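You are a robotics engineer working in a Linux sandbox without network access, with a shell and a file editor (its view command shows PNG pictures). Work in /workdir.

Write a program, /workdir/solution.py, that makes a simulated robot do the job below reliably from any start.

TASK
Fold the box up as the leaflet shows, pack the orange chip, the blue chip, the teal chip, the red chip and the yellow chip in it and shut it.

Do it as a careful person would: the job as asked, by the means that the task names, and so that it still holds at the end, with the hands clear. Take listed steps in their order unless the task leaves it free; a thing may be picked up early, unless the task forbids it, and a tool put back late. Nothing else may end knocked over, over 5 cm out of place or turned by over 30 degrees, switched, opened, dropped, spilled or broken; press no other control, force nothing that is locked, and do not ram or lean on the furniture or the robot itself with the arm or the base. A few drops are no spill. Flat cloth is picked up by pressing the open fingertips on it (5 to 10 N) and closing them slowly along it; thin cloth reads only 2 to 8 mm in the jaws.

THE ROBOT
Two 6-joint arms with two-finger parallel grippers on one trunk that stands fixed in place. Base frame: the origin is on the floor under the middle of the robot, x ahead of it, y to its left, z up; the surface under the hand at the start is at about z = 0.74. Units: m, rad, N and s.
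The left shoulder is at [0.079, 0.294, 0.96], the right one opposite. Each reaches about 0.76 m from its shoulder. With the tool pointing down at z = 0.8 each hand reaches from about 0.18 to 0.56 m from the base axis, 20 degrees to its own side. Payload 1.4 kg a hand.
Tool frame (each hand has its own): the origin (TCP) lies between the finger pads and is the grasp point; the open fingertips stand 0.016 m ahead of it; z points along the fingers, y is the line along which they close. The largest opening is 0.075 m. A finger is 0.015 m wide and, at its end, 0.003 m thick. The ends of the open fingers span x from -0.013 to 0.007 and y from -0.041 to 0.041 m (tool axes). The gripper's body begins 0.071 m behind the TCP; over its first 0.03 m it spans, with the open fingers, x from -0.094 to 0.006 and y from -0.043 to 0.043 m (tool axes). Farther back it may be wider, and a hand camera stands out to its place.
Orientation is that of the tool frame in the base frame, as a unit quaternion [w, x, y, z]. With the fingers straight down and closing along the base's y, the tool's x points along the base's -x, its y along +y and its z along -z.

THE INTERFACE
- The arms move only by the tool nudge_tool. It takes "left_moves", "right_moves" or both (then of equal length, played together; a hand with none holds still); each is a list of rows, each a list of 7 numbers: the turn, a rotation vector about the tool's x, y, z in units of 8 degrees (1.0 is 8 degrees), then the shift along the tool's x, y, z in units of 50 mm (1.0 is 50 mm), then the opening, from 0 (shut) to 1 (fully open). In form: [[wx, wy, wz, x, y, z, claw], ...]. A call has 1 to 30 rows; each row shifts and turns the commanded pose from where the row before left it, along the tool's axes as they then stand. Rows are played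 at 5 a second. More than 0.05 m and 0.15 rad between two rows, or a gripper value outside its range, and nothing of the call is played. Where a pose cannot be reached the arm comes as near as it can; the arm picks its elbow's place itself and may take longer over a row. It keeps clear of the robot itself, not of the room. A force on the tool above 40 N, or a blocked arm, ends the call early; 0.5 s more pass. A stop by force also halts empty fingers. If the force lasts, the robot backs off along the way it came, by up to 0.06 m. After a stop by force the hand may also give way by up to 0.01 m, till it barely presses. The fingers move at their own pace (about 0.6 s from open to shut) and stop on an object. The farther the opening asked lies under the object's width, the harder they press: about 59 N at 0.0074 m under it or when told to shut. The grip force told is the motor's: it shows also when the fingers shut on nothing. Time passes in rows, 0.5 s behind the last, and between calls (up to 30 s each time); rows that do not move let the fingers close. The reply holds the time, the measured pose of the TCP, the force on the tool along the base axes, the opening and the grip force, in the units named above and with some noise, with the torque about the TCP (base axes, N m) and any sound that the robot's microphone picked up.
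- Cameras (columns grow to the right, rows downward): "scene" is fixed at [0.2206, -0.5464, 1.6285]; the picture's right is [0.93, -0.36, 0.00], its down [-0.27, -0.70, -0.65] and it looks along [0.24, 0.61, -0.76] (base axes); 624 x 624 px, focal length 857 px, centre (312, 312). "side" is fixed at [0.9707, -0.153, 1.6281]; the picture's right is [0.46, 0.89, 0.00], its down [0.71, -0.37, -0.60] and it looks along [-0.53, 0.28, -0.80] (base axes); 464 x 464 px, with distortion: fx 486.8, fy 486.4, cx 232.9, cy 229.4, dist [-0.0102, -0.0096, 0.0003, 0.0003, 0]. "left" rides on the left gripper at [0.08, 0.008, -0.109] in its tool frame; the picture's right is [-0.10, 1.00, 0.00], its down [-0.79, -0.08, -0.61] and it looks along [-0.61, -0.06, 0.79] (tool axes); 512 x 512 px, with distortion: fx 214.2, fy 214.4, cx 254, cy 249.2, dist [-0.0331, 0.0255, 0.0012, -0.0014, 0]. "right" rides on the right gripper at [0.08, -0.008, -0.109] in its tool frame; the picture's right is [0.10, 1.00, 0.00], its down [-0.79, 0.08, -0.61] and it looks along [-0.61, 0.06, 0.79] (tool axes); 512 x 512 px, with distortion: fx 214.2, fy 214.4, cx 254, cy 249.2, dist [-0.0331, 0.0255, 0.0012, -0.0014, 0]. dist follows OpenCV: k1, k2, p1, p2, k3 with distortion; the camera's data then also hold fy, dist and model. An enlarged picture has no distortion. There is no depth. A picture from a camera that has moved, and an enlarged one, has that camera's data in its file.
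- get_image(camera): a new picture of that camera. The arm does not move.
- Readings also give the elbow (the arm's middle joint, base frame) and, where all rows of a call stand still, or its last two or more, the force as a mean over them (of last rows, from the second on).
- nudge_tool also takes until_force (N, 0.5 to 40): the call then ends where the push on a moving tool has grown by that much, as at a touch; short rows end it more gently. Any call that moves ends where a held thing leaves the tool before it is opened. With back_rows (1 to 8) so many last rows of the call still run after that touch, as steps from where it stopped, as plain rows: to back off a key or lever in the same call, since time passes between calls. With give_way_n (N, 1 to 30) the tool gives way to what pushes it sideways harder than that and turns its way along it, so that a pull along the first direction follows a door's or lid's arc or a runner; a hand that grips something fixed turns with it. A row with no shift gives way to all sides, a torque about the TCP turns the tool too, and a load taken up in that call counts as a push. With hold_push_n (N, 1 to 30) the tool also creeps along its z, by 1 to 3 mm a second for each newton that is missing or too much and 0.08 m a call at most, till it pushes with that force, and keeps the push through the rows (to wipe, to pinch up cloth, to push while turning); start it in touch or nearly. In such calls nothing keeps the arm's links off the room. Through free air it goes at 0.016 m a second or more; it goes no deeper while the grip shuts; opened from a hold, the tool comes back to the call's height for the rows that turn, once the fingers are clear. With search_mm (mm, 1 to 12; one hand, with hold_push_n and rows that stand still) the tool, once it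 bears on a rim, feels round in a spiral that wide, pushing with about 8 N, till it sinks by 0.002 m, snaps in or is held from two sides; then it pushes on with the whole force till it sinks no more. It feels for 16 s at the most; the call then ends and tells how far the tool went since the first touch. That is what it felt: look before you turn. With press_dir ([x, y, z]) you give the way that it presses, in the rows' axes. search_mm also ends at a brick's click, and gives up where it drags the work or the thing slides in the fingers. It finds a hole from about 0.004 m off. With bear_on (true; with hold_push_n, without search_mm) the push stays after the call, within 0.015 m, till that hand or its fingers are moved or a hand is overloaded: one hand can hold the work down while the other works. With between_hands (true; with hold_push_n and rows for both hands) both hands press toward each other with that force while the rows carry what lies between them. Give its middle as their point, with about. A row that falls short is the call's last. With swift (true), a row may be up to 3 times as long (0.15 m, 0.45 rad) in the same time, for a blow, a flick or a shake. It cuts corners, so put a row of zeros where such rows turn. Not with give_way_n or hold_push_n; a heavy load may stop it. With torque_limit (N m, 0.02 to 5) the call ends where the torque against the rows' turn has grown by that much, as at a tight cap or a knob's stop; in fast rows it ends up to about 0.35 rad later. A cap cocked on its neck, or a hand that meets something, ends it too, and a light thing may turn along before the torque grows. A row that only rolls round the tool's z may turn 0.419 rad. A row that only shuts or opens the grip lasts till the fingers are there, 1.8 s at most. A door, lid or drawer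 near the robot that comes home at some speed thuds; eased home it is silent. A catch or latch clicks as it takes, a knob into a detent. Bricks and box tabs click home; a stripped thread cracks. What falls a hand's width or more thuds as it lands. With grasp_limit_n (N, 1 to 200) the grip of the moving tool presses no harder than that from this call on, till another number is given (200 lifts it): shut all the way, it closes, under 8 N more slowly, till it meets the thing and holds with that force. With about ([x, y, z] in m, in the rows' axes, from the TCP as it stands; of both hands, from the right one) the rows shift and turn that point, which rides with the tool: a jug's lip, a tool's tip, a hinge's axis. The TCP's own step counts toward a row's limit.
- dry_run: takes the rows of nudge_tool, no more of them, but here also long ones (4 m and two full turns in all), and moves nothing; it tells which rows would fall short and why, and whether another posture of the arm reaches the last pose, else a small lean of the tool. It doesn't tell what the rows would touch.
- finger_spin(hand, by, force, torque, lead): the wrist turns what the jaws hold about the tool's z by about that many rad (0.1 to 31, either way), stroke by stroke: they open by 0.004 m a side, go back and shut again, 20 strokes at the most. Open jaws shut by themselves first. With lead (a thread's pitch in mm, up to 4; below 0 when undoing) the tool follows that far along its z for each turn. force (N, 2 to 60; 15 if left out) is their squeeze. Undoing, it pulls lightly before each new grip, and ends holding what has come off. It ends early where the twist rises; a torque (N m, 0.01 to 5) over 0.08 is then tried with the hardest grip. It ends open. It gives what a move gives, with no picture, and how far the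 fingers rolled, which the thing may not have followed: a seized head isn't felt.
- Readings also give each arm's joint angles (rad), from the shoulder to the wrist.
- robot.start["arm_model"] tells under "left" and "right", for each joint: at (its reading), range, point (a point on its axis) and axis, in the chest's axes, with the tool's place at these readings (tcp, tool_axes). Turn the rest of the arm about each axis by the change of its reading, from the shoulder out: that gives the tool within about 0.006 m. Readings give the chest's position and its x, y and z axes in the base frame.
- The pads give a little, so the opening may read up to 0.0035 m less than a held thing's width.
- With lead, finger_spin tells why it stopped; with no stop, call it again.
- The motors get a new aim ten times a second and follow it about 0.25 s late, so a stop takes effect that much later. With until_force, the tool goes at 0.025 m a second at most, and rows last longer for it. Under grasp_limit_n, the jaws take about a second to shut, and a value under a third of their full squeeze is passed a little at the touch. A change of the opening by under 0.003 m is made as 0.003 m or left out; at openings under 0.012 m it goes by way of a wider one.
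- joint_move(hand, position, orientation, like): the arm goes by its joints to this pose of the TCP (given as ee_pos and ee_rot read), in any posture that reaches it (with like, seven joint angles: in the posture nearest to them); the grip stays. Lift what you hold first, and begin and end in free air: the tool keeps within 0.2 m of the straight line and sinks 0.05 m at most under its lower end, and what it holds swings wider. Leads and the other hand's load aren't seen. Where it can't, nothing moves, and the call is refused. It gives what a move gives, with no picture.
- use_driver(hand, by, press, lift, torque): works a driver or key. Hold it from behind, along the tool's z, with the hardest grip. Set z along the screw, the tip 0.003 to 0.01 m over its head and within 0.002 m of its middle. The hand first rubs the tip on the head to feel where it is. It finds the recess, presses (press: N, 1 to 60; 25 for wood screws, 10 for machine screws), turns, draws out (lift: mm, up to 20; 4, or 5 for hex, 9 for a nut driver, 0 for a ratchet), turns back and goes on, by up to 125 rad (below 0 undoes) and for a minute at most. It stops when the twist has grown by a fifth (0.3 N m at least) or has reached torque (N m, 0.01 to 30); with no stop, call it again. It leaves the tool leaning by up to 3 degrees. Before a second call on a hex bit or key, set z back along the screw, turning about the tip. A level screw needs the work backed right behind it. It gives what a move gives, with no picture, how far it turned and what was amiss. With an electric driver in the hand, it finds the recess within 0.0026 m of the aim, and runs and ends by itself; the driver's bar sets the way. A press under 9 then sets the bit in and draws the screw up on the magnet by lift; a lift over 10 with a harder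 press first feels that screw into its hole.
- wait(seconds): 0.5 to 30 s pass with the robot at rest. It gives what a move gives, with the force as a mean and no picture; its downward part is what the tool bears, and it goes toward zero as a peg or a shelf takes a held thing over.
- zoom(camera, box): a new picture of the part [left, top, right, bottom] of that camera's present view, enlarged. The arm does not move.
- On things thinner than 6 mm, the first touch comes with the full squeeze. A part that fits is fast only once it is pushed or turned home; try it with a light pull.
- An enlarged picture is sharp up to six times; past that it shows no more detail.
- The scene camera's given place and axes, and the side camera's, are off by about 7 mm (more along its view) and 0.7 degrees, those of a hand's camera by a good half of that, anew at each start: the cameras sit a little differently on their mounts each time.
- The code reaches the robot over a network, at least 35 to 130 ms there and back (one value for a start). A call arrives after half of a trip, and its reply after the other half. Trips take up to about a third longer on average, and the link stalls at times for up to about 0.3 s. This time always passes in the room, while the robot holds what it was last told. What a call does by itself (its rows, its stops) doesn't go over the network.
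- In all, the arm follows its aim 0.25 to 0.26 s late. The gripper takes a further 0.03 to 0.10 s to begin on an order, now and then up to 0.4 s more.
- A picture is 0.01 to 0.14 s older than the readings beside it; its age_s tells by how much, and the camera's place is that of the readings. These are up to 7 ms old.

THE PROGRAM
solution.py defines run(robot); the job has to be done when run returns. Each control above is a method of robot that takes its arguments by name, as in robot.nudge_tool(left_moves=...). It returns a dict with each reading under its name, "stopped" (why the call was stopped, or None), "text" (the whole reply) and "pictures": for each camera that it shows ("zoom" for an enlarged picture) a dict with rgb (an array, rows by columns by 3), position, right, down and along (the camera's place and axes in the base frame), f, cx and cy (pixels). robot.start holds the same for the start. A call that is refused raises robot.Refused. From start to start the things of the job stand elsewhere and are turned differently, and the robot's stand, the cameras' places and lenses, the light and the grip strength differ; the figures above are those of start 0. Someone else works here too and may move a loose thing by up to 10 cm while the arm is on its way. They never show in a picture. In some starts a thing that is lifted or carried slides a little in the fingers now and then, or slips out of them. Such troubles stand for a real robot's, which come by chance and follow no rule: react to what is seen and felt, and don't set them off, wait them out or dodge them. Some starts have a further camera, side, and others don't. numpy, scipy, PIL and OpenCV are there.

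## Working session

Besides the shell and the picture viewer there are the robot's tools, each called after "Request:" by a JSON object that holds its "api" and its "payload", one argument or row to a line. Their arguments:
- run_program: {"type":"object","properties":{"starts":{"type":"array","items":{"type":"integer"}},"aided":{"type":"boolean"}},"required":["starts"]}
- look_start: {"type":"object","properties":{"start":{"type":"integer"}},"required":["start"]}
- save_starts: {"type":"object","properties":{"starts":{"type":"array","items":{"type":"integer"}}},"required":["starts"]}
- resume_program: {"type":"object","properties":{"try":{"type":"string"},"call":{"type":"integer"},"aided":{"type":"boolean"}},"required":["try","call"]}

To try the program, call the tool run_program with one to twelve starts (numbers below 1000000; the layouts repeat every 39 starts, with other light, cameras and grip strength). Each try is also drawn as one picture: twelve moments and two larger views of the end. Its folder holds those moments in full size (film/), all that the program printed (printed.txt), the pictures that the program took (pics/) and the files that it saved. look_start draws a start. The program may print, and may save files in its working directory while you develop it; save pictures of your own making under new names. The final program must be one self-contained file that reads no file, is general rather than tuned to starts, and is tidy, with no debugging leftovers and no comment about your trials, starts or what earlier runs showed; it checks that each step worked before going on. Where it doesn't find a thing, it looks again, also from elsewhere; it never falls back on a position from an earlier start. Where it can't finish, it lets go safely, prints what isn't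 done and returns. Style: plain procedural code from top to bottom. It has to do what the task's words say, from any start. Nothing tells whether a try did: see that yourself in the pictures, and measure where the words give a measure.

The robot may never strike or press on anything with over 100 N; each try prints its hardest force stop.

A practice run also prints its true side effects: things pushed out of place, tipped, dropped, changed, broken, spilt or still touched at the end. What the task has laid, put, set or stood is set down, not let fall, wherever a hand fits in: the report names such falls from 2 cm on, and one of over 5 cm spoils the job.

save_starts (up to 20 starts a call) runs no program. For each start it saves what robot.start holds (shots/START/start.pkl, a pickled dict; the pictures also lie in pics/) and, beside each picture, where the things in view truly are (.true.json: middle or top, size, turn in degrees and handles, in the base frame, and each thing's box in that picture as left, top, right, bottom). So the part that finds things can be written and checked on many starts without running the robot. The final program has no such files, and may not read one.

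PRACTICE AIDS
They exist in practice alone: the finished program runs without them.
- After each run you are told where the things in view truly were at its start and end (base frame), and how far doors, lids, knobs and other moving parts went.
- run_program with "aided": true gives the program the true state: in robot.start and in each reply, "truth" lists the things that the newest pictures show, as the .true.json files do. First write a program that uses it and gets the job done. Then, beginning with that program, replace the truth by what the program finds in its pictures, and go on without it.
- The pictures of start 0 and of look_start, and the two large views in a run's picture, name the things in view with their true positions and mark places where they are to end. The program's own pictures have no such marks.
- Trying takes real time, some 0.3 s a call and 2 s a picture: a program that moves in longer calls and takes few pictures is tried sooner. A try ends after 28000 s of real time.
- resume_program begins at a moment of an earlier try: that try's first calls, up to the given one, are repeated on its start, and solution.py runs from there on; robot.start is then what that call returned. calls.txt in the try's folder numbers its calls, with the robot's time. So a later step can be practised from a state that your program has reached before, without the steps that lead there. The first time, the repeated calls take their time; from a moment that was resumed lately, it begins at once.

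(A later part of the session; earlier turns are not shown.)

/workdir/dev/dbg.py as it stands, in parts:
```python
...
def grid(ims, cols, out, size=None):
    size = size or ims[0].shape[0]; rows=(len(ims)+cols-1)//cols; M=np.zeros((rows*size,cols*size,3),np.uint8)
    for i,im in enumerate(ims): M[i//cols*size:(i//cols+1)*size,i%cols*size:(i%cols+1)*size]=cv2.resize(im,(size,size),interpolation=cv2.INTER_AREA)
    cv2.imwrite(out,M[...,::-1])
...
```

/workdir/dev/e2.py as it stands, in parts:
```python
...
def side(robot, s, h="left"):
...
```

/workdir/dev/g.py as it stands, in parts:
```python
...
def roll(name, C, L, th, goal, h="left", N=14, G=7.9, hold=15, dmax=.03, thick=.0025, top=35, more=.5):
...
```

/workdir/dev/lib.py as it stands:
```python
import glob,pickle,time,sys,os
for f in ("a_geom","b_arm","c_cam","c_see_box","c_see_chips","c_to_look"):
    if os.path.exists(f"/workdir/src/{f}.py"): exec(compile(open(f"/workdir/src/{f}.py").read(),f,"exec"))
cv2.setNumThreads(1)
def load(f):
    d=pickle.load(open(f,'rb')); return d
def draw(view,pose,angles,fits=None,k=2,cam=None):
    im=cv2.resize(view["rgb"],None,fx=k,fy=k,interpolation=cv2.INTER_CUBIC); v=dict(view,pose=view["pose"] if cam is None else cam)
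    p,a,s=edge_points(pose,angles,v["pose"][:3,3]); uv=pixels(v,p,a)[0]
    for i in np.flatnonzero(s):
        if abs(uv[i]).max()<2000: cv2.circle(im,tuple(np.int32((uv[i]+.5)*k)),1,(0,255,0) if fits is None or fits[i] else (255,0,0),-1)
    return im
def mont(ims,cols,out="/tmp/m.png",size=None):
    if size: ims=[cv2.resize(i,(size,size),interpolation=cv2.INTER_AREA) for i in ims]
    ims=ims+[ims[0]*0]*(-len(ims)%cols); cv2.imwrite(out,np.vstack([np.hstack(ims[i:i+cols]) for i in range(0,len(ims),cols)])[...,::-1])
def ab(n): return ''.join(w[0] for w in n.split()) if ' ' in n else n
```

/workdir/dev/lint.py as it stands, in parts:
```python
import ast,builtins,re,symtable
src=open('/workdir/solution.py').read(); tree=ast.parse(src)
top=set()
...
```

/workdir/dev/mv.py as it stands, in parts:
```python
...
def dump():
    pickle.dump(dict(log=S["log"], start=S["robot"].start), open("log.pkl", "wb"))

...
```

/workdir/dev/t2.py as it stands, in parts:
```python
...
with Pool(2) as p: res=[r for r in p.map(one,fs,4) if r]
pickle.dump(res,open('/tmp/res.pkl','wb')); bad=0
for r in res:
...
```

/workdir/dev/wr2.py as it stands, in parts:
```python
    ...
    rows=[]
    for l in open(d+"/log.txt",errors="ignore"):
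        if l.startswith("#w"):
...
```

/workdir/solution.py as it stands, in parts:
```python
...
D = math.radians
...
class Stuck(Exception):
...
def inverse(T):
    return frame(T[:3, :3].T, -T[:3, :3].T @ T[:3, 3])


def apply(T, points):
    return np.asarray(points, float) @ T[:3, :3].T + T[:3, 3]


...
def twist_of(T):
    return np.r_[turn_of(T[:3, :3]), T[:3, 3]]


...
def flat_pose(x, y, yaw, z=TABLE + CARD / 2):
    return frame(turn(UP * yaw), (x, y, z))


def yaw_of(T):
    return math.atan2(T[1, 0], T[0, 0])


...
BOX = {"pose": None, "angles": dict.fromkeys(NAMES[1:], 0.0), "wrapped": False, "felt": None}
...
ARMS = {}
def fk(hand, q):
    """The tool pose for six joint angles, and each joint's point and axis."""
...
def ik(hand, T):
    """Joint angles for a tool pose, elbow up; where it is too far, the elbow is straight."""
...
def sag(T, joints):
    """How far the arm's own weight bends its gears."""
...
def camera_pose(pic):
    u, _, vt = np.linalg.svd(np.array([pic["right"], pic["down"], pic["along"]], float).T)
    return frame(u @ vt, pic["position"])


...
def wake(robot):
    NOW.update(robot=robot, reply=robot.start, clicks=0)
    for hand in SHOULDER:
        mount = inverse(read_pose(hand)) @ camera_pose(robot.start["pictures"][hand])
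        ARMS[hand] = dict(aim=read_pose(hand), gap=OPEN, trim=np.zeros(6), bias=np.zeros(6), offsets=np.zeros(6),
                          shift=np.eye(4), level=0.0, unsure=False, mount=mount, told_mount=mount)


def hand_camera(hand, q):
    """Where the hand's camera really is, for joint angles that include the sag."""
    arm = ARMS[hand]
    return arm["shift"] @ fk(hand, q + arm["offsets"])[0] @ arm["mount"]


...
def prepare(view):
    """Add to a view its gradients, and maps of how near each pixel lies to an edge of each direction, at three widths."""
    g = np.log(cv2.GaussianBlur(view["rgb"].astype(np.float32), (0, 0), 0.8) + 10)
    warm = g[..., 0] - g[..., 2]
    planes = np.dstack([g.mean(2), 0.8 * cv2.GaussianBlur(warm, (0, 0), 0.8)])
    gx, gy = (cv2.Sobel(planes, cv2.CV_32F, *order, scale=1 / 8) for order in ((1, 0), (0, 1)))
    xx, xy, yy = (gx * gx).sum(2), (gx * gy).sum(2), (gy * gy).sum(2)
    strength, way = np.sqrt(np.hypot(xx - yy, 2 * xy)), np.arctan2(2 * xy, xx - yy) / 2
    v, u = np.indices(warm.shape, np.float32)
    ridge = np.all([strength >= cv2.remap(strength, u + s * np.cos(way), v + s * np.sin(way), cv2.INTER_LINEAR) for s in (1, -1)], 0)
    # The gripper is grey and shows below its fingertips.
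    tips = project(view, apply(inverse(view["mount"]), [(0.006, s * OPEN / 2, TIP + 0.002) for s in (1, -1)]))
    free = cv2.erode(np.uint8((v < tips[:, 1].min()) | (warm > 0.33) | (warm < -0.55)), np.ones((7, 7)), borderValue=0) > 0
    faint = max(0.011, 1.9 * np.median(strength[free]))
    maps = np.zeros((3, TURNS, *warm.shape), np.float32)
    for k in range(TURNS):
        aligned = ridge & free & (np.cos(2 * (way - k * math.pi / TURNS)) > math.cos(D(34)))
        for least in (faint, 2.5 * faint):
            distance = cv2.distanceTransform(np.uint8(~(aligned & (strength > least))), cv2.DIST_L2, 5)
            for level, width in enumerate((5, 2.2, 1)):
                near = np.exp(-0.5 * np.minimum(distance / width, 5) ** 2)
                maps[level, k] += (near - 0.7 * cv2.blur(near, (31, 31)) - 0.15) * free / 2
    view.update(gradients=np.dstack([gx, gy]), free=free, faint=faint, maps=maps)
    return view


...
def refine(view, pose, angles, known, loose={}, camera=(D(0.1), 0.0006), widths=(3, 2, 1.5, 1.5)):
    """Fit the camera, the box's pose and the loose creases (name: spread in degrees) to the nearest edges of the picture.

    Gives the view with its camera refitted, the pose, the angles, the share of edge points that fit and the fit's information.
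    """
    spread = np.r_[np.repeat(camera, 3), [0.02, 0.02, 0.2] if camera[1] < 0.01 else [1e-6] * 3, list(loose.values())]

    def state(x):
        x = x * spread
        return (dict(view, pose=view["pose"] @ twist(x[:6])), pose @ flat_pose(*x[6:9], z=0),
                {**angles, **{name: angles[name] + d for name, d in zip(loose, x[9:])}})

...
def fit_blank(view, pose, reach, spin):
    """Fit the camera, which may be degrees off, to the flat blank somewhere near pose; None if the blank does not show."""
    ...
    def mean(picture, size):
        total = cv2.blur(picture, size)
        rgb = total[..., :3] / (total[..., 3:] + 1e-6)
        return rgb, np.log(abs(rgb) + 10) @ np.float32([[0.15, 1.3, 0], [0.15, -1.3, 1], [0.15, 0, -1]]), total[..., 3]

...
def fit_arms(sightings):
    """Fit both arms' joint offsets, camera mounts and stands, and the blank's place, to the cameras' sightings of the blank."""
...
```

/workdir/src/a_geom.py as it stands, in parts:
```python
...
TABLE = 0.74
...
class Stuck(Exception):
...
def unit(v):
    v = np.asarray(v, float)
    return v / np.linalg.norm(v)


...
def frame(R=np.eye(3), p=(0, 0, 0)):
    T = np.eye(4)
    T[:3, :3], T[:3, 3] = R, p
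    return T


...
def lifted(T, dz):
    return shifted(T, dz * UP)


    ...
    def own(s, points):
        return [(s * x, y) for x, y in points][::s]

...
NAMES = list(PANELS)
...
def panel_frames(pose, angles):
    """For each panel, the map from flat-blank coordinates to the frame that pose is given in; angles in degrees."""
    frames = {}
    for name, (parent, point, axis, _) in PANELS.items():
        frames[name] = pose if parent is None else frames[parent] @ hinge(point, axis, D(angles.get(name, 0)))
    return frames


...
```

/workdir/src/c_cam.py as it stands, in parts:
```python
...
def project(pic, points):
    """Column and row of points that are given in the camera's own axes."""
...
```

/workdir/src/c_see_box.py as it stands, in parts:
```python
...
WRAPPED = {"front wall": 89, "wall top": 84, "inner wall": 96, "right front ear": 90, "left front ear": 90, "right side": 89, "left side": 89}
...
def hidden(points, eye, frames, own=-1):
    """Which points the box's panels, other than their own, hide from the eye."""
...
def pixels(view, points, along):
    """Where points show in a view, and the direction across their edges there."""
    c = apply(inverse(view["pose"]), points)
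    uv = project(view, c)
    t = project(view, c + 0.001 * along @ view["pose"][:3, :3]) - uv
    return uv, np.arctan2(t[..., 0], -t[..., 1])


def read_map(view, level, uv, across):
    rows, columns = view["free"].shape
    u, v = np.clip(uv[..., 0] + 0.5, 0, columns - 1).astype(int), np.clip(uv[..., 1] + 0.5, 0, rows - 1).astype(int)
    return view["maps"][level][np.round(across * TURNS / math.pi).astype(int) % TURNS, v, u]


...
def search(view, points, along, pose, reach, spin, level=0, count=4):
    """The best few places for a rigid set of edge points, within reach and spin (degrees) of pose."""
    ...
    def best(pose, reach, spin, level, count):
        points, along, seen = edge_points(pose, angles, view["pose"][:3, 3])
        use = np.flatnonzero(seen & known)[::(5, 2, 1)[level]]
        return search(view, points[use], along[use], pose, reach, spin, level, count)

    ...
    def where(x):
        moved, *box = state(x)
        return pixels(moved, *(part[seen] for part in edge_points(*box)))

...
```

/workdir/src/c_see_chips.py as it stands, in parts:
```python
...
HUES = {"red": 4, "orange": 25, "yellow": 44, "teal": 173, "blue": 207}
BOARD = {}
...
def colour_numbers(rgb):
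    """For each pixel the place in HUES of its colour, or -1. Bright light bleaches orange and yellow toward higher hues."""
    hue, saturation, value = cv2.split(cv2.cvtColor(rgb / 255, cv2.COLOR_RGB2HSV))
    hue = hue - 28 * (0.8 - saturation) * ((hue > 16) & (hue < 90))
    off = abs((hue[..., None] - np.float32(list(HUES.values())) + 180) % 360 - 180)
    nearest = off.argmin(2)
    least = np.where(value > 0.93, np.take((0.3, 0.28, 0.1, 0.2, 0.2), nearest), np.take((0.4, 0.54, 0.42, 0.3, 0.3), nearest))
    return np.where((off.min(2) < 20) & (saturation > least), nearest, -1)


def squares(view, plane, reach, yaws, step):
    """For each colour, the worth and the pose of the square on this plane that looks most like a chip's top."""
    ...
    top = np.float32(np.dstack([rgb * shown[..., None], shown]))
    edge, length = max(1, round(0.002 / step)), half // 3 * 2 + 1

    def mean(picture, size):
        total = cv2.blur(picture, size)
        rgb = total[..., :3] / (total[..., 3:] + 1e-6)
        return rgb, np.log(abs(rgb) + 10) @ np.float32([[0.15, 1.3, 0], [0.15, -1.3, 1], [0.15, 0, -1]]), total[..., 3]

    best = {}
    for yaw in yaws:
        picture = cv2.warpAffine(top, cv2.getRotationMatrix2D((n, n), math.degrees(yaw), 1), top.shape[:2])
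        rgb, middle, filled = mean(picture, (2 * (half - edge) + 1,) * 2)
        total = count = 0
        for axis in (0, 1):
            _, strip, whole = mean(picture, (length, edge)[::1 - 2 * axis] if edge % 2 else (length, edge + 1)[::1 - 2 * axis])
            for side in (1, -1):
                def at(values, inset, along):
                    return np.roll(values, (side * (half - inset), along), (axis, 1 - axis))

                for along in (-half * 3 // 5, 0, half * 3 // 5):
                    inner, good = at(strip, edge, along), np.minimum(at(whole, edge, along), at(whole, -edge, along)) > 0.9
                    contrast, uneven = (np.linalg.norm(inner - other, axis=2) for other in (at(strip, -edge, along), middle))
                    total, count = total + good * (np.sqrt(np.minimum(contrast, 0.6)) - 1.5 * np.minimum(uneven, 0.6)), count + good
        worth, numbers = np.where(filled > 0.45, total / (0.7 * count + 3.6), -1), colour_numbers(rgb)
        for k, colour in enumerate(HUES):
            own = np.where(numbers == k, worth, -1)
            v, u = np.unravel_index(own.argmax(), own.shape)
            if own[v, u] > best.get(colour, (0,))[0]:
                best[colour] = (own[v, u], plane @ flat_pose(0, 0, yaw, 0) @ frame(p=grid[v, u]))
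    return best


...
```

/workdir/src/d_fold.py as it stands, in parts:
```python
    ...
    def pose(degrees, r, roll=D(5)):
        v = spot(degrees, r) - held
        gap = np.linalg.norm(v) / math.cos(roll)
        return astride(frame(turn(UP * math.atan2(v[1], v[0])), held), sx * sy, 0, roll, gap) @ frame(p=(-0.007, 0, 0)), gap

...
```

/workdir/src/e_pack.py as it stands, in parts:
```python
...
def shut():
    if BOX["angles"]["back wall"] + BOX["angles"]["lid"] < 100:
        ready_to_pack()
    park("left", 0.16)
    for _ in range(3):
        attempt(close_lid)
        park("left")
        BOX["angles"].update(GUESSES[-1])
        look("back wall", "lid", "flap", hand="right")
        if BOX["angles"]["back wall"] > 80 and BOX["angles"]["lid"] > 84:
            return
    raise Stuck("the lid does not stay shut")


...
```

```bash
cd /workdir; cat dev/t5.py | head -60; echo ----; cat dev/t4.py | head -50; cat > /tmp/cal.py <<'EOF'
import pickle,glob,json,numpy as np,sys,os
exec(open('/workdir/solution.py').read())
s=sys.argv[1]; start=pickle.load(open(f'/workdir/shots/{s}/start.pkl','rb'))
class R: pass
r=R(); r.start=start; wake(r)
truth={t['name']:t for f in glob.glob(f'/workdir/shots/{s}/pics/*.true.json') for t in (lambda j: j if isinstance(j,list) else j.get('things',j.get('truth')))(json.load(open(f)))}
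b=truth['box']; BOX['pose']=flat_pose(*b['centre'][:2],D(b['yaw'])); true0=BOX['pose'].copy()
files=sorted(glob.glob(f'/workdir/runs/131_start{s}/pics/*zoom.json'),key=lambda f:int(os.path.basename(f).split('_')[0]))
def load(f,hand):
    pic=json.load(open(f)); pic['rgb']=cv2.imread(f[:-4]+'png')[...,::-1].copy(); arm=ARMS[hand]
    q=ik(hand,camera_pose(pic)@inverse(arm['told_mount'])); q=q+sag(*fk(hand,q))
    return prepare(dict(pic,hand=hand,joints=q,pose=hand_camera(hand,q),mount=arm['mount']))
sight=[]
for k,f in enumerate(files[1:25]):
    hand='left' if k<10 else 'right'
    view=load(f,hand); fit=fit_blank(view,BOX['pose'],0.07,12)
    if fit:
        noise = np.linalg.inv(fit["information"][:6, :6]) + np.diag(np.repeat([D(0.12), 0.0006], 3) ** 2)
        sight.append((hand, view["joints"], inverse(fit["pose"]) @ fit["view"]["pose"], np.linalg.cholesky(np.linalg.inv(noise)).T))
        if sum(x[0]==hand for x in sight) in (1,2,4): fit_arms(sight)
print(len(sight),fit_arms(sight).round(1)); gauge=true0@inverse(BOX['pose']); print(twist_of(gauge).round(4))
out={}
for f in files[31:33]+files[-18:]:
    v=load(f,'right'); out[os.path.basename(f)[:3]]={k:x for k,x in v.items() if k not in('maps','gradients','free')}
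pickle.dump(dict(views=out,gauge=gauge,truth=truth),open(f'/tmp/off{s}.pkl','wb')); print(list(out))
EOF
(python3 /tmp/cal.py 353 & python3 /tmp/cal.py 358; wait) 2>&1 | tail -20
```

```text
exec(open('/workdir/dev/lib.py').read())
ims=[]
for a in sys.argv[1:]:
    run,n=a.split("/"); d=load(f"/workdir/runs/{run}/views/{n}.pkl"); v=prepare(d["view"]); BOX.update(pose=d["true_pose"],angles={**d["before"]["angles"],**d["true_angles"]})
    T={t["name"].split()[0]:t for t in d["truth"] if t["name"].endswith(" chip")}
    if d["kind"]=="board": plane,reach=flat_pose(.42,-.08,0,.765),.26
    elif d["kind"]=="chip": c=T[d["colour"]]["centre"]; plane,reach=flat_pose(c[0]+.01,c[1]-.01,0,c[2]+.008),.08
    else: plane,reach=lifted(d["true_pose"],.0175),.075
    im=v["rgb"].copy()
    for c,(w,p) in squares(v,plane,reach,np.radians(np.arange(0,90,6)),.002).items():
        uv=np.int32(project(v,apply(inverse(v["pose"])@p,np.array([(1,1,0),(1,-1,0),(-1,-1,0),(-1,1,0)])*.025))); cv2.polylines(im,[uv],True,(255,0,255),1); cv2.putText(im,f"{c[0]}{w:.2f}",tuple(uv.mean(0).astype(int)-(20,0)),0,.5,(0,0,0),1)
    ims.append(im)
mont(ims,3,size=500)
----
exec(open('/workdir/dev/lib.py').read())
from multiprocessing import Pool
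def one(f):
    d=load(f); v=d["view"]
    if v["hand"]!="right" or not (d["kind"] in("chip","board") or d["kind"]=="look" and not d["names"]): return []
    T={t["name"].split()[0]:t for t in d["truth"] if t["name"].endswith(" chip")}; BOX.update(pose=d["true_pose"],angles={**d["before"]["angles"],**d["true_angles"]}); prepare(v); t0=time.time()
    if d["kind"]=="board": plane,reach=flat_pose(.42,-.08,0,.765),.26
    elif d["kind"]=="chip":
        c=T[d["colour"]]["centre"]; plane,reach=flat_pose(c[0]+.01,c[1]-.01,0,c[2]+.008),.08
    else: plane,reach=lifted(d["true_pose"],.0175),.075
    r=squares(v,plane,reach,np.radians(np.arange(0,90,6)),.002); out=[]
    for c in HUES:
        w,p=r.get(c,(0,np.eye(4))); t=T.get(c); e=np.full(3,999.)
        there=t is not None and abs(np.array(t["centre"][:2])-plane[:2,3]).max()<reach+.01
        if t is not None and np.linalg.norm(p[:2,3]-t["centre"][:2])<.015:
            w2,p=squares(v,p,.004,np.radians(np.arange(-5,5.1,1)),.001).get(c,(0,p)); e=np.r_[(p[:2,3]-t["centre"][:2])*1000,(math.degrees(yaw_of(p))-t["yaw"]+45)%90-45]
        out.append((f[14:-4].replace("views/",""),d["kind"],c,there and (d["kind"]!="chip" or c==d["colour"]),w,e,time.time()-t0))
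    return out
fs=[f for r in sys.argv[1:] for f in sorted(glob.glob(f"/workdir/runs/{r}/views/*.pkl"))]
with Pool(2) as p: res=sum(p.map(one,fs,4),[])
for kind in ("board","chip","look"):
    R=[r for r in res if r[1]==kind]; good=[r for r in R if r[3] and r[5][0]<900]
    print(kind,"time",round(np.mean([r[6] for r in R]),2),"found",len(good),"worth",np.percentile([r[4] for r in good],[0,5,50]).round(2),"err",np.percentile(np.abs([r[5] for r in good]),[50,95],axis=0).round(1).tolist())
    print("  low",[(r[0],r[2],round(r[4],2)) for r in sorted(good,key=lambda r:r[4])[:4]])
    print("  missed",[(r[0],r[2],round(r[4],2)) for r in R if r[3] and r[5][0]>900][:8])
    print("  false",[(r[0],r[2],round(r[4],2)) for r in sorted((r for r in R if r[5][0]>900),key=lambda r:-r[4])[:6]])
24 [3.3 3.9 4.8 3.6 2.  2.4 2.2 2.5 1.4 1.4 2.5 3.  2.7 6.  2.1 2.9 1.6 2.8
 3.4 1.5 1.4 1.6 1.9 2. ]
[ 0.      0.     -0.0039  0.012  -0.0019  0.    ]
['118', '122', '865', '883', '886', '903', '913', '930', '933', '951', '954', '957', '960', '970', '973', '976', '979', '982', '985', '988']
20 [ 1.7  1.4  2.1  2.3  1.7  1.1  1.   2.6  1.2  1.5  2.4  1.   2.9  1.2
 58.4  2.2  2.3  2.8  1.5  0.6]
[ 0.      0.     -0.0202 -0.0066  0.0007  0.    ]
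['118', '133', '754', '768', '771', '784', '800', '810', '821', '835', '847', '858', '862', '865', '879', '882', '893', '896', '906', '909']
```

```bash
cd /workdir; cat dev/lib.py | head -30; cat > /tmp/mkset.py <<'EOF'
import pickle,glob,numpy as np,os,re
exec(open('/workdir/solution.py').read())
cases=[]
for d in sorted(glob.glob('/workdir/runs/1[0-3][0-9]_start*')):
    if not os.path.exists(d+'/log.txt') or int(d.split('/')[-1][:3])<112: continue
    fs=sorted(glob.glob(d+'/views/*.pkl')); packing=False; gauge=None; recs=[]
    for f in fs[26:36]+fs[-22:]:
        r=pickle.load(open(f,'rb'))
        if r.get('gauge') is None or not r['truth']: continue
        if r['kind']=='chip': packing=True
        if not (r['kind'] in('chip','board') or packing and r['kind']=='look' and not r['names']): continue
        G=inverse(r['gauge']); T={t['name'].split()[0]:(apply(G,t['centre']),D(t['yaw'])+yaw_of(G),t['tilt']) for t in r['truth'] if t['name'].endswith(' chip')}
        box=dict(r['before']); 
        if r['kind']=='look': box['pose']=G@r['true_pose']
        cases.append(dict(name=f[14:-4].replace('_start','_').replace('views/',''),kind=r['kind'],colour=r['colour'],view=r['view'],box=box,board=r['board'],T=T))
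print(len(cases),{k:sum(c['kind']==k for c in cases) for k in('chip','board','look')},len({c['name'].split('/')[0][4:] for c in cases}))
pickle.dump(cases,open('/tmp/cases.pkl','wb'))
EOF
time python3 /tmp/mkset.py; ls -la /tmp/cases.pkl; python3 - <<'EOF'
import cv2,numpy as np
im=cv2.imread('/workdir/runs/131_start358/pics/933_zoom.png')[...,::-1]; print(im.shape)
s=im.shape[0]/420
for n,(x,y) in dict(chip=(135,70),chip2=(150,50),board=(100,160),board2=(210,60),board3=(70,80),table=(330,60)).items(): print(n,im[int(y*s)-4:int(y*s)+4,int(x*s)-4:int(x*s)+4].reshape(-1,3).mean(0).round())
cv2.imwrite('/tmp/m.png',np.hstack([cv2.imread(f'/workdir/runs/131_start358/pics/{n}_zoom.png') for n in (118,122,957)]))
EOF
```

```text
import glob,pickle,time,sys,os
for f in ("a_geom","b_arm","c_cam","c_see_box","c_see_chips","c_to_look"):
    if os.path.exists(f"/workdir/src/{f}.py"): exec(compile(open(f"/workdir/src/{f}.py").read(),f,"exec"))
cv2.setNumThreads(1)
def load(f):
    d=pickle.load(open(f,'rb')); return d
def draw(view,pose,angles,fits=None,k=2,cam=None):
    im=cv2.resize(view["rgb"],None,fx=k,fy=k,interpolation=cv2.INTER_CUBIC); v=dict(view,pose=view["pose"] if cam is None else cam)
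    p,a,s=edge_points(pose,angles,v["pose"][:3,3]); uv=pixels(v,p,a)[0]
    for i in np.flatnonzero(s):
        if abs(uv[i]).max()<2000: cv2.circle(im,tuple(np.int32((uv[i]+.5)*k)),1,(0,255,0) if fits is None or fits[i] else (255,0,0),-1)
    return im
def mont(ims,cols,out="/tmp/m.png",size=None):
    if size: ims=[cv2.resize(i,(size,size),interpolation=cv2.INTER_AREA) for i in ims]
    ims=ims+[ims[0]*0]*(-len(ims)%cols); cv2.imwrite(out,np.vstack([np.hstack(ims[i:i+cols]) for i in range(0,len(ims),cols)])[...,::-1])
def ab(n): return ''.join(w[0] for w in n.split()) if ' ' in n else n
814 {'chip': 371, 'board': 93, 'look': 350} 64
-rw-r--r-- 1 agent agent 641786182 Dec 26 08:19 /tmp/cases.pkl
(512, 512, 3)
chip [229. 224. 205.]
chip2 [230. 225. 205.]
board [230. 220. 186.]
board2 [230. 225. 209.]
board3 [230. 223. 191.]
table [231. 193. 135.]
real	0m7.121s
user	0m1.096s
sys	0m2.426s
```

View /tmp/m.png

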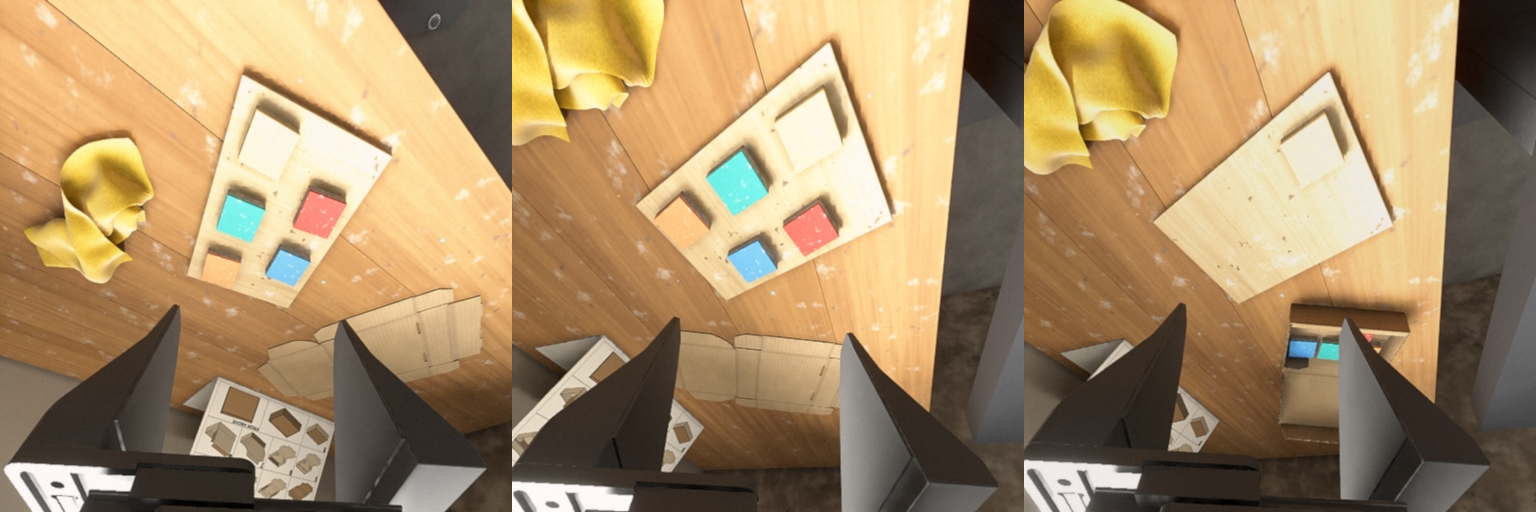

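```bash
cd /workdir; cat > /tmp/feat.py <<'EOF'
exec(open('/workdir/dev/lib.py').read())
from multiprocessing import Pool
cases=pickle.load(open('/tmp/cases.pkl','rb'))
rng=np.random.default_rng(0)
cases=[c for c in cases if c['kind']=='board' and rng.random()<.6 or c['kind']=='chip' and (c['colour'] in('orange','yellow') and rng.random()<.7 or rng.random()<.1) or c['kind']=='look' and rng.random()<.15]
def off(s,n,kind,colour,T,box,board):
    o=pickle.load(open(f'/tmp/off{s}.pkl','rb')); G=inverse(o['gauge'])
    ang={**dict.fromkeys(NAMES[1:],0.0),**({} if kind=='board' else {**WRAPPED,'back wall':35,'right back ear':84,'left back ear':84,'right wing':87,'left wing':87,'flap':60})}
    return dict(name=f'{s}/{n}',kind=kind,colour=colour,view=o['views'][n],box=dict(pose=G@flat_pose(box[0],box[1],D(box[2])),angles=ang,wrapped=kind!='board'),board=dict(pose=G@flat_pose(board[0],board[1],D(board[2]),TABLE+.009)),T={k:(apply(G,v[:3]),D(v[3])+yaw_of(G),0) for k,v in T.items()})
A=dict(orange=(.521,-.088,.757,107),blue=(.457,-.011,.757,102),teal=(.435,-.109,.757,104),red=(.371,-.031,.757,108),yellow=(.349,-.129,.757,101))
extra=[off(358,n,'board',None,A,(.503,.311,-114),(.424,-.065,104)) for n in('118','122')]
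extra+=[off(358,n,'chip','yellow',dict(yellow=A['yellow']),(.388,.192,-25),(.424,-.065,104)) for n in('913','933','954','957','960','973','976','982','985','988')]
B=dict(orange=(.269,.031,.754,-89),blue=(.298,-.116,.757,-89),teal=(.336,-.024,.757,-87),red=(.386,-.111,.757,-83),yellow=(.424,-.018,.757,-90))
extra+=[off(353,n,'chip','orange',B,(.371,.183,-24),(.339,-.069,-87)) for n in('882','896','909')]
extra+=[off(353,'865','chip','orange',dict(B,orange=(.248,-.029,.757,-84)),(.371,.183,-24),(.339,-.069,-87))]
cases=extra+cases
for c in cases:
    v=c['view']; R=v['pose'][:3,:3]; e=v['pose'][:3,3]; ray=R@unit(((256-v['cx'])/v['f'],(230-v['cy'])/v['f'],1)); aim=e+ray*(0.765-e[2])/ray[2]
    c['near'],c['reach']=(c['box']['pose'][:3,3],.06) if c['kind']=='look' else (np.array([.42,-.08,0]),.26) if c['kind']=='board' else (aim,.15 if e[2]<1.02 else .24)
pickle.dump(cases,open('/tmp/small.pkl','wb')); print(len(cases))
EOF
python3 /tmp/feat.py; cat > /tmp/f2.py <<'EOF'
exec(open('/workdir/dev/lib.py').read())
from multiprocessing import Pool
cases=pickle.load(open('/tmp/small.pkl','rb'))
src=open('/workdir/src/c_see_chips.py').read()
src=src.replace("value > 0.93","value > 0.86").replace("return np.where((off.min(2) < 20) & (saturation > least), nearest, -1)","return np.where((value > 0.86) & (saturation < 0.28) & (nearest > 0) & (nearest < 3), 2, np.where((off.min(2) < 20) & (saturation > least), nearest, -1))")
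src=src.replace("    best = {}\n","    best = {c: [] for c in HUES}\n").replace('''            v, u = np.unravel_index(own.argmax(), own.shape)
            if own[v, u] > best.get(colour, (0,))[0]:
                best[colour] = (own[v, u], plane @ flat_pose(0, 0, yaw, 0) @ frame(p=grid[v, u]))
''','''            for _ in range(3):
                v, u = np.unravel_index(own.argmax(), own.shape)
                if own[v,u] > 0.05: best[colour].append((own[v, u], plane @ flat_pose(0, 0, yaw, 0) @ frame(p=grid[v, u]), rgb[v,u]))
                own[max(v-8,0):v+8,max(u-8,0):u+8]=-1
''')
exec(src)
corners=np.array([(1,-1,0),(1,1,0),(-1,1,0),(-1,-1,0)])*.025; sides=np.roll(corners,-1,0)-corners
P=np.stack([corners+t*sides for t in np.linspace(.08,.92,10)],1); AL=np.repeat(sides[:,None]*20,10,1)
def edges(v,pose,level):
    frames=np.array(list(panel_frames(BOX["pose"],BOX["angles"]).values())); eye=v['pose'][:3,3]; out=[]
    for dz in (0,-.016):
        p=apply(lifted(pose,dz),P.reshape(-1,3)); uv,ac=pixels(v,p,AL.reshape(-1,3)@pose[:3,:3].T); val=read_map(v,level,uv,ac)/.7
        ij=np.clip(uv+.5,0,511).astype(int); seen=~hidden(p,eye,frames)&v['free'][ij[:,1],ij[:,0]]
        out.append(np.where(seen,val,np.nan).reshape(4,10))
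    facing=np.array([ (apply(inverse(pose),eye)[:2]-(corners[k]+sides[k]/2)[:2])@np.array([sides[k][1],-sides[k][0]])*20/np.linalg.norm(eye-pose[:3,3]) for k in range(4)])
    g=np.log(cv2.GaussianBlur(v['rgb'],(0,0),.8).astype(np.float32)+10); 
    def col(p):
        uv=np.clip(project(v,apply(inverse(v['pose']),p))+.5,0,511).astype(int); return np.median(g[uv[...,1],uv[...,0]],-2)
    return out,facing,col(apply(lifted(pose,-.008),P)),col(apply(pose,P.reshape(-1,3)*.7))
def one(k):
    c=cases[k]; v=prepare(dict(c['view'])); BOX.update(c['box']); BOARD.update(c['board'] or dict(pose=flat_pose(.42,-.08,0)))
    z=TABLE+(.019 if c['kind']=='look' else .025); r=squares(v,flat_pose(*c['near'][:2],0,z),c['reach'],np.radians(range(0,90,6)),.002); out=[]
    for colour,L in r.items():
        kept=[]
        for w,p,rgb in sorted(L,key=lambda x:-x[0]):
            if all(np.linalg.norm((p-q[1])[:2,3])>.015 for q in kept) and len(kept)<5: kept.append((w,p,rgb))
        for rank,(w,p,rgb) in enumerate(kept):
            p2=search(v,apply(p,P.reshape(-1,3)),AL.reshape(-1,3)@p[:3,:3].T,p,.003,4,2,1)[0]
            who=[n for n,t in c['T'].items() if np.linalg.norm(p[:2,3]-t[0][:2])<.016 and abs((yaw_of(p)-t[1]+D(45))%D(90)-D(45))<D(10)]
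            near=[n for n,t in c['T'].items() if np.linalg.norm(p[:2,3]-t[0][:2])<.04]
            out.append(dict(case=k,name=c['name'],kind=c['kind'],colour=colour,rank=rank,w=w,rgb=rgb,pose=p2,who=who[0] if who else None,near=near[0] if near else None,e1=edges(v,p2,1),e2=edges(v,p2,2)))
    return out
with Pool(2) as p: res=sum(p.map(one,range(len(cases)),4),[])
pickle.dump(res,open('/tmp/res.pkl','wb')); print(len(res))
EOF
time python3 /tmp/f2.py 2>&1 | tail -5
```

```text
253
2598
real	1m15.238s
user	2m24.951s
sys	0m2.890s
```

```bash
cd /workdir; cat > /tmp/an.py <<'EOF'
import pickle,numpy as np,warnings; warnings.simplefilter('ignore')
res=pickle.load(open('/tmp/res.pkl','rb'))
for r in res:
    for l in('e1','e2'):
        (top,bot),facing,side,mid=r[l]; r[l+'t']=np.nanmean(top); r[l+'s']=np.sort(np.nan_to_num(np.nanmean(top,1),nan=.35)); r[l+'b']=np.nanmean(bot[facing>.15]) if (facing>.15).any() else np.nan
    r['dark']=(mid.mean()-side[facing.argmax()].mean()); r['seen']=np.isfinite(top).mean()
true=[r for r in res if r['who']==r['colour']]; false=[r for r in res if r['near'] is None]
print(len(true),len(false))
def pct(L,f,q): return np.nanpercentile([f(r) for r in L],q).round(2)
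for n,f in dict(w=lambda r:r['w'],e1t=lambda r:r['e1t'],e2t=lambda r:r['e2t'],e1min=lambda r:r['e1s'][0],e1second=lambda r:r['e1s'][1],e2second=lambda r:r['e2s'][1],e1b=lambda r:r['e1b'],dark=lambda r:r['dark']).items():
    print(n,'true',pct(true,f,[0,1,5,25,50]),'false',pct(false,f,[50,90,99,100]))
def show(r): print(' ',r['name'],r['kind'],r['colour'],r['rank'],r['who'],'w%.2f'%r['w'],'e2t%.2f'%r['e2t'],r['e2s'].round(2),'b%.2f'%r['e1b'],'dark%.2f'%r['dark'],'seen%.1f'%r['seen'],r['rgb'].round())
print('special')
for r in res:
    if r['name'][:3] in('353','358') and r['colour'] in('orange','yellow') and (r['who'] or r['w']>.25): show(r)
print('low true'); [show(r) for r in sorted(true,key=lambda r:r['w']+r['e2t'])[:10]]
print('high false'); [show(r) for r in sorted(false,key=lambda r:-r['w']-r['e2t'])[:12]]
print('wrong colour'); [show(r) for r in res if r['who'] and r['who']!=r['colour'] and r['w']>.25][:1]
EOF
python3 /tmp/an.py | cut -c1-170
```

```text
807 1558
w true [0.05 0.08 0.19 0.45 0.54] false [0.22 0.28 0.36 0.66]
e1t true [-0.04  0.12  0.3   0.75  0.79] false [0.17 0.4  0.64 0.89]
e2t true [-0.06  0.08  0.31  0.73  0.83] false [0.15 0.39 0.63 0.96]
e1min true [-0.53 -0.37 -0.2   0.54  0.69] false [-0.22 -0.07  0.27  0.77]
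e1second true [-0.37 -0.2   0.3   0.72  0.77] false [-0.1   0.3   0.57  0.8 ]
e2second true [-0.32 -0.25  0.17  0.64  0.8 ] false [-0.16  0.19  0.4   0.87]
e1b true [-0.49 -0.28 -0.13  0.18  0.35] false [-0.21  0.05  0.39  0.65]
dark true [-0.78 -0.31 -0.1   0.09  0.29] false [-0.01  0.5   0.96  1.58]
special
  358/118 board orange 0 None w0.26 e2t0.09 [-0.27 -0.22 -0.13  0.99] b-0.24 dark-0.01 seen1.0 [252. 220. 159.]
  358/118 board orange 1 orange w0.25 e2t0.69 [0.32 0.76 0.79 0.88] b0.01 dark0.54 seen1.0 [252. 201. 137.]
  358/118 board yellow 0 yellow w0.39 e2t0.62 [0.37 0.38 0.85 0.88] b-0.09 dark0.77 seen1.0 [253. 247. 226.]
  358/118 board yellow 1 None w0.29 e2t0.51 [-0.21  0.32  0.96  0.97] b-0.06 dark-0.00 seen1.0 [252. 244. 226.]
  358/118 board yellow 2 None w0.26 e2t0.35 [-0.22  0.2   0.48  0.93] b-0.29 dark0.75 seen1.0 [249. 238. 210.]
  358/118 board yellow 3 None w0.26 e2t0.20 [-0.06  0.    0.41  0.46] b-0.23 dark-0.03 seen1.0 [235. 200. 106.]
  358/118 board yellow 4 None w0.25 e2t0.32 [-0.22  0.03  0.56  0.91] b-0.13 dark1.05 seen1.0 [227. 213. 185.]
  358/122 board orange 0 orange w0.31 e2t0.50 [-0.08  0.32  0.86  0.91] b0.32 dark0.51 seen1.0 [254. 201. 136.]
  358/122 board orange 1 None w0.28 e2t0.61 [-0.21  0.77  0.89  1.01] b-0.22 dark0.05 seen1.0 [240. 209. 159.]
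  358/122 board yellow 0 yellow w0.43 e2t0.53 [0.2  0.21 0.81 0.89] b0.74 dark0.63 seen1.0 [254. 248. 226.]
  358/122 board yellow 1 None w0.32 e2t0.41 [-0.18  0.35  0.48  0.63] b-0.29 dark0.72 seen0.6 [243. 208.  87.]
  358/122 board yellow 2 None w0.30 e2t0.50 [-0.21  0.23  0.89  1.09] b-0.22 dark-0.00 seen1.0 [253. 246. 226.]
  358/122 board yellow 3 None w0.30 e2t0.28 [-0.22 -0.22  0.74  0.82] b0.77 dark0.58 seen1.0 [235. 220. 189.]
  358/122 board yellow 4 None w0.27 e2t0.62 [-0.22  0.35  0.62  0.88] b-0.32 dark0.16 seen0.5 [246. 214.  97.]
  358/913 chip orange 0 None w0.32 e2t0.17 [-0.23 -0.13 -0.11  0.98] b-0.18 dark-0.09 seen0.9 [197. 145.  90.]
  358/913 chip orange 1 None w0.29 e2t0.26 [-0.21 -0.21  0.54  0.94] b-0.33 dark0.11 seen1.0 [234. 209. 161.]
  358/913 chip orange 2 None w0.28 e2t0.45 [-0.22  0.35  0.42  1.  ] b-0.24 dark-0.05 seen0.7 [224. 194. 143.]
  358/913 chip orange 3 None w0.27 e2t0.28 [-0.27 -0.22 -0.1   0.97] b-0.16 dark0.16 seen0.7 [231. 191. 139.]
  358/913 chip yellow 0 None w0.39 e2t0.56 [-0.24 -0.18  0.77  0.89] b-0.47 dark0.54 seen0.7 [229. 197.  88.]
  358/913 chip yellow 1 yellow w0.38 e2t0.67 [0.62 0.62 0.65 0.85] bnan dark0.52 seen0.9 [238. 232. 203.]
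  358/913 chip yellow 2 None w0.28 e2t0.19 [-0.19 -0.18  0.28  0.65] b-0.42 dark0.72 seen0.9 [224. 189.  90.]
  358/913 chip yellow 3 None w0.27 e2t0.31 [-0.25 -0.19  0.63  1.03] b-0.25 dark0.00 seen1.0 [237. 222. 184.]
  358/913 chip yellow 4 None w0.25 e2t0.11 [-0.24 -0.19 -0.09  0.96] b-0.24 dark-0.01 seen1.0 [236. 219. 177.]
  358/933 chip yellow 0 yellow w0.37 e2t0.65 [0.29 0.72 0.74 0.81] b0.67 dark0.74 seen0.8 [230. 224. 203.]
  358/933 chip yellow 1 None w0.34 e2t0.31 [-0.23 -0.21  0.63  1.05] b-0.21 dark0.00 seen1.0 [229. 222. 203.]
  358/933 chip yellow 2 None w0.26 e2t0.22 [-0.21 -0.05  0.15  0.98] bnan dark0.98 seen1.0 [230. 223. 203.]
  358/954 chip orange 0 None w0.33 e2t0.53 [-0.21  0.09  0.35  0.95] b-0.18 dark0.71 seen0.5 [247. 223. 174.]
  358/954 chip orange 1 None w0.33 e2t0.58 [-0.22 -0.21  0.88  1.07] b-0.10 dark-0.03 seen0.8 [243. 217. 167.]
  358/954 chip orange 2 None w0.30 e2t0.31 [-0.21 -0.19  0.35  0.96] b-0.13 dark0.72 seen0.6 [245. 219. 169.]
  358/957 chip orange 0 None w0.26 e2t-0.05 [-0.23 -0.06 -0.03  0.13] b-0.03 dark-0.09 seen1.0 [149. 106.  66.]
  358/957 chip yellow 0 yellow w0.41 e2t0.53 [0.3  0.32 0.47 1.01] b0.48 dark0.60 seen1.0 [240. 234. 213.]
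  358/957 chip yellow 1 None w0.27 e2t0.26 [-0.22  0.1   0.24  0.93] b0.72 dark0.61 seen1.0 [230. 218. 189.]
  358/957 chip yellow 2 None w0.27 e2t0.32 [-0.23 -0.22  0.84  0.87] b0.74 dark0.60 seen1.0 [221. 207. 177.]
  358/957 chip yellow 3 None w0.26 e2t0.28 [-0.11 -0.1   0.31  0.77] b-0.03 dark0.44 seen0.8 [230. 196.  82.]
  358/957 chip yellow 4 None w0.25 e2t0.37 [-0.21 -0.21  0.93  0.99] b-0.21 dark-0.01 seen1.0 [239. 232. 216.]
  358/960 chip orange 0 None w0.30 e2t0.22 [-0.21 -0.21 -0.15  0.92] b-0.26 dark0.61 seen0.7 [239. 217. 170.]
  358/960 chip orange 1 None w0.27 e2t0.39 [-0.21 -0.21  0.89  1.12] b-0.23 dark0.66 seen1.0 [236. 211. 163.]
  358/960 chip yellow 0 None w0.25 e2t0.25 [-0.11 -0.1   0.5   0.72] b-0.23 dark0.21 seen1.0 [205. 169.  80.]
  358/976 chip orange 0 None w0.25 e2t-0.05 [-0.23 -0.15  0.03  0.15] b-0.06 dark-0.11 seen1.0 [160. 114.  71.]
  358/976 chip yellow 0 yellow w0.42 e2t0.54 [0.31 0.38 0.53 0.92] b0.61 dark0.65 seen1.0 [255. 249. 227.]
  358/976 chip yellow 1 None w0.28 e2t0.30 [-0.23 -0.22  0.64  1.01] b0.79 dark0.58 seen1.0 [234. 220. 188.]
  358/976 chip yellow 2 None w0.28 e2t0.35 [-0.21 -0.21  0.83  0.98] b-0.22 dark-0.00 seen1.0 [254. 248. 231.]
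  358/976 chip yellow 3 None w0.26 e2t0.18 [-0.21 -0.13  0.35  0.47] b-0.08 dark0.52 seen0.5 [218. 184. 101.]
  358/982 chip orange 0 None w0.26 e2t0.06 [-0.24 -0.23  0.07  0.65] b0.06 dark-0.02 seen1.0 [249. 187. 120.]
  358/982 chip orange 1 None w0.26 e2t-0.07 [-0.24 -0.21  0.06  0.08] b-0.34 dark-0.03 seen1.0 [253. 194. 124.]
  358/982 chip orange 2 None w0.25 e2t0.05 [-0.21 -0.21 -0.03  0.66] b-0.22 dark0.00 seen1.0 [255. 233. 166.]
  358/982 chip yellow 0 yellow w0.41 e2t0.73 [0.43 0.55 0.95 1.01] b-0.02 dark0.73 seen1.0 [255. 254. 245.]
  358/982 chip yellow 1 None w0.34 e2t0.35 [-0.21 -0.21  0.91  0.92] b0.35 dark0.95 seen1.0 [254. 254. 247.]
  358/982 chip yellow 2 None w0.26 e2t0.26 [-0.21  0.15  0.32  0.77] b0.00 dark0.95 seen1.0 [230. 220. 197.]
  358/985 chip orange 0 None w0.29 e2t0.85 [0.54 0.85 0.99 1.04] b0.08 dark0.52 seen1.0 [234. 189. 129.]
  358/985 chip orange 1 None w0.26 e2t-0.17 [-0.24 -0.24 -0.14 -0.04] b-0.12 dark0.02 seen1.0 [141. 100.  62.]
  358/985 chip yellow 0 yellow w0.41 e2t0.60 [0.13 0.4  0.81 1.06] b-0.24 dark0.78 seen1.0 [240. 234. 215.]
  358/985 chip yellow 1 None w0.29 e2t0.40 [-0.21 -0.21  0.98  1.03] b-0.14 dark0.92 seen1.0 [239. 233. 217.]
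  358/985 chip yellow 2 None w0.29 e2t0.35 [-0.22  0.09  0.44  1.08] b-0.29 dark0.75 seen1.0 [238. 228. 203.]
  358/988 chip orange 0 None w0.28 e2t-0.16 [-0.27 -0.25  0.01  0.35] b-0.14 dark-0.05 seen0.7 [165. 119.  75.]
  358/988 chip orange 1 None w0.26 e2t-0.12 [-0.3  -0.14 -0.07  0.05] b-0.05 dark-0.09 seen1.0 [171. 125.  78.]
  358/988 chip orange 2 None w0.26 e2t-0.11 [-0.32 -0.23 -0.1   0.19] b-0.22 dark-0.06 seen1.0 [236. 214. 167.]
  358/988 chip orange 3 None w0.26 e2t0.11 [-0.22 -0.15 -0.02  0.85] b-0.24 dark-0.04 seen1.0 [238. 212. 156.]
  358/988 chip orange 4 None w0.26 e2t0.08 [-0.21 -0.21 -0.19  0.95] b-0.02 dark0.00 seen1.0 [238. 213. 159.]
  358/988 chip yellow 0 yellow w0.34 e2t0.55 [0.16 0.43 0.66 0.93] b0.38 dark0.89 seen1.0 [238. 231. 212.]
  358/988 chip yellow 1 None w0.28 e2t-0.13 [-0.23 -0.21 -0.21  0.13] b0.07 dark0.95 seen1.0 [238. 231. 215.]
  358/988 chip yellow 2 None w0.25 e2t-0.18 [-0.27 -0.22 -0.22 -0.02] b-0.25 dark-0.03 seen1.0 [238. 226. 186.]
  353/882 chip orange 0 None w0.38 e2t0.40 [-0.23 -0.23  0.35  0.71] b-0.30 dark-0.07 seen0.4 [237. 198. 138.]
  353/882 chip orange 1 orange w0.30 e2t0.40 [-0.3   0.4   0.72  0.77] b0.46 dark0.40 seen1.0 [244. 181. 101.]
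  353/882 chip orange 2 None w0.29 e2t0.28 [-0.23 -0.21  0.51  1.11] bnan dark1.32 seen0.6 [233. 166.  99.]
  353/882 chip orange 3 None w0.29 e2t0.32 [-0.22 -0.21  0.8   0.9 ] b-0.21 dark0.01 seen1.0 [242. 218. 157.]
  353/882 chip yellow 0 yellow w0.51 e2t0.84 [0.75 0.77 0.86 1.  ] b0.58 dark0.66 seen1.0 [254. 251. 112.]
  353/882 chip yellow 2 yellow w0.12 e2t0.45 [-0.2   0.55  0.58  0.85] b-0.00 dark0.65 seen1.0 [244. 230. 116.]
  353/896 chip orange 0 None w0.39 e2t0.35 [-0.3  -0.13  0.9   0.95] bnan dark0.92 seen1.0 [244. 204. 147.]
  353/896 chip orange 1 None w0.29 e2t0.11 [-0.22 -0.05 -0.05  0.77] b-0.22 dark0.03 seen1.0 [246. 206. 149.]
  353/896 chip orange 2 None w0.28 e2t0.33 [-0.28 -0.23  0.82  1.  ] b-0.26 dark0.33 seen1.0 [223. 185. 134.]
  353/896 chip orange 3 None w0.26 e2t0.17 [-0.23 -0.1   0.27  0.73] b-0.19 dark0.16 seen1.0 [222. 185. 134.]
  353/896 chip yellow 0 yellow w0.34 e2t0.62 [0.33 0.43 0.87 0.92] b0.62 dark0.75 seen0.7 [248. 230. 101.]
  353/896 chip yellow 2 yellow w0.19 e2t0.28 [-0.1   0.35  0.52  1.13] b-0.01 dark-0.02 seen0.5 [245. 223.  99.]
  353/909 chip orange 0 None w0.41 e2t0.50 [-0.16  0.36  0.83  0.96] bnan dark0.58 seen1.0 [227. 191. 138.]
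  353/909 chip orange 1 None w0.36 e2t0.35 [-0.22  0.04  0.82  0.83] b-0.21 dark-0.00 seen0.9 [221. 187. 135.]
  353/909 chip orange 2 None w0.35 e2t0.24 [-0.22 -0.08  0.34  0.92] b-0.15 dark0.04 seen1.0 [200. 142.  84.]
  353/865 chip orange 0 orange w0.41 e2t0.60 [0.3  0.35 0.82 0.93] b0.61 dark0.61 seen1.0 [254. 199. 122.]
  353/865 chip orange 1 None w0.29 e2t0.11 [-0.23 -0.22  0.22  0.68] bnan dark1.32 seen1.0 [252. 225. 162.]
  353/865 chip orange 2 None w0.29 e2t0.12 [-0.21 -0.2   0.39  0.51] bnan dark1.58 seen1.0 [251. 223. 162.]
  353/865 chip orange 3 None w0.28 e2t0.57 [-0.22  0.35  0.48  0.96] b-0.32 dark-0.07 seen0.5 [230. 183. 125.]
  353/865 chip yellow 0 yellow w0.48 e2t0.92 [0.82 0.84 0.97 1.05] b0.59 dark0.68 seen1.0 [254. 243. 107.]
  353/865 chip yellow 1 yellow w0.28 e2t0.24 [-0.27 -0.2   0.69  0.71] b0.57 dark-0.02 seen1.0 [254. 243. 108.]
  353/865 chip yellow 2 yellow w0.14 e2t0.35 [-0.28 -0.15  0.72  0.85] b0.02 dark0.69 seen0.8 [225. 207. 104.]
low true
  128_213/0816 chip yellow 2 yellow w0.06 e2t-0.06 [-0.2   0.03  0.17  0.35] bnan dark-0.78 seen0.3 [225. 201.  89.]
  130_316/0761 chip yellow 1 yellow w0.06 e2t-0.03 [-0.31 -0.14 -0.13  0.46] b0.18 dark-0.42 seen1.0 [236. 192.  79.]
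  129_293/0815 chip red 2 red w0.06 e2t0.04 [-0.22 -0.14  0.35  0.45] b0.28 dark-0.02 seen0.7 [177. 104.  83.]
  123_71/0743 chip yellow 2 yellow w0.07 e2t0.08 [-0.27 -0.26  0.02  0.68] b0.58 dark-0.39 seen0.9 [171. 133.  38.]
  128_262/0821 look blue 1 blue w0.09 e2t0.08 [-0.35 -0.32  0.35  0.44] b0.51 dark-0.03 seen0.8 [ 70. 113. 149.]
  124_89/0831 chip yellow 2 yellow w0.17 e2t0.02 [-0.31 -0.27 -0.23  0.62] b0.38 dark0.09 seen0.8 [237. 206.  87.]
  129_302/0752 chip yellow 0 yellow w0.15 e2t0.06 [-0.27 -0.26 -0.22  0.72] b0.39 dark-0.10 seen0.8 [149. 117.  47.]
  124_89/0864 chip teal 1 teal w0.05 e2t0.16 [-0.26  0.18  0.24  0.63] b0.44 dark0.03 seen0.7 [ 76. 163. 160.]
  130_344/0812 chip yellow 1 yellow w0.13 e2t0.11 [-0.32 -0.23  0.35  0.81] b-0.10 dark0.05 seen0.7 [217. 179.  68.]
  124_79/0826 look orange 4 orange w0.18 e2t0.08 [-0.26 -0.26  0.35  0.49] b-0.16 dark0.39 seen1.0 [130.  70.  28.]
high false
  358/913 chip teal 0 None w0.66 e2t0.78 [0.6  0.63 0.94 0.96] b0.26 dark0.61 seen1.0 [114. 226. 218.]
  358/913 chip red 0 None w0.61 e2t0.69 [0.44 0.65 0.81 0.88] b0.25 dark0.40 seen1.0 [237. 132. 117.]
  358/933 chip red 0 None w0.58 e2t0.66 [0.42 0.48 0.83 0.9 ] b0.21 dark0.46 seen1.0 [229. 131. 118.]
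  358/982 chip teal 0 None w0.33 e2t0.90 [0.83 0.87 0.92 0.97] b0.19 dark0.70 seen1.0 [111. 247. 237.]
  358/982 chip blue 0 None w0.36 e2t0.82 [0.67 0.81 0.86 0.92] b0.49 dark0.71 seen1.0 [117. 191. 240.]
  358/985 chip blue 0 None w0.22 e2t0.96 [0.35 0.73 0.97 1.03] b0.49 dark0.77 seen0.5 [104. 171. 219.]
  358/985 chip teal 0 None w0.27 e2t0.89 [0.35 0.62 1.   1.04] b0.14 dark0.74 seen0.7 [ 96. 213. 203.]
  358/985 chip orange 0 None w0.29 e2t0.85 [0.54 0.85 0.99 1.04] b0.08 dark0.52 seen1.0 [234. 189. 129.]
  112_58/0787 chip orange 1 None w0.23 e2t0.86 [-0.22  0.35  0.89  0.96] b-0.38 dark-0.27 seen0.4 [137.  95.  57.]
  358/982 chip red 0 None w0.38 e2t0.62 [0.35 0.42 0.51 0.96] bnan dark0.69 seen0.7 [250. 143. 125.]
  123_73/0841 chip orange 0 None w0.25 e2t0.73 [0.04 0.35 0.35 1.  ] bnan dark0.03 seen0.3 [157. 102.  56.]
  128_259/0867 chip yellow 1 None w0.36 e2t0.59 [-0.25  0.35  0.63  0.73] b-0.38 dark0.21 seen0.5 [226. 175.  61.]
wrong colour
```

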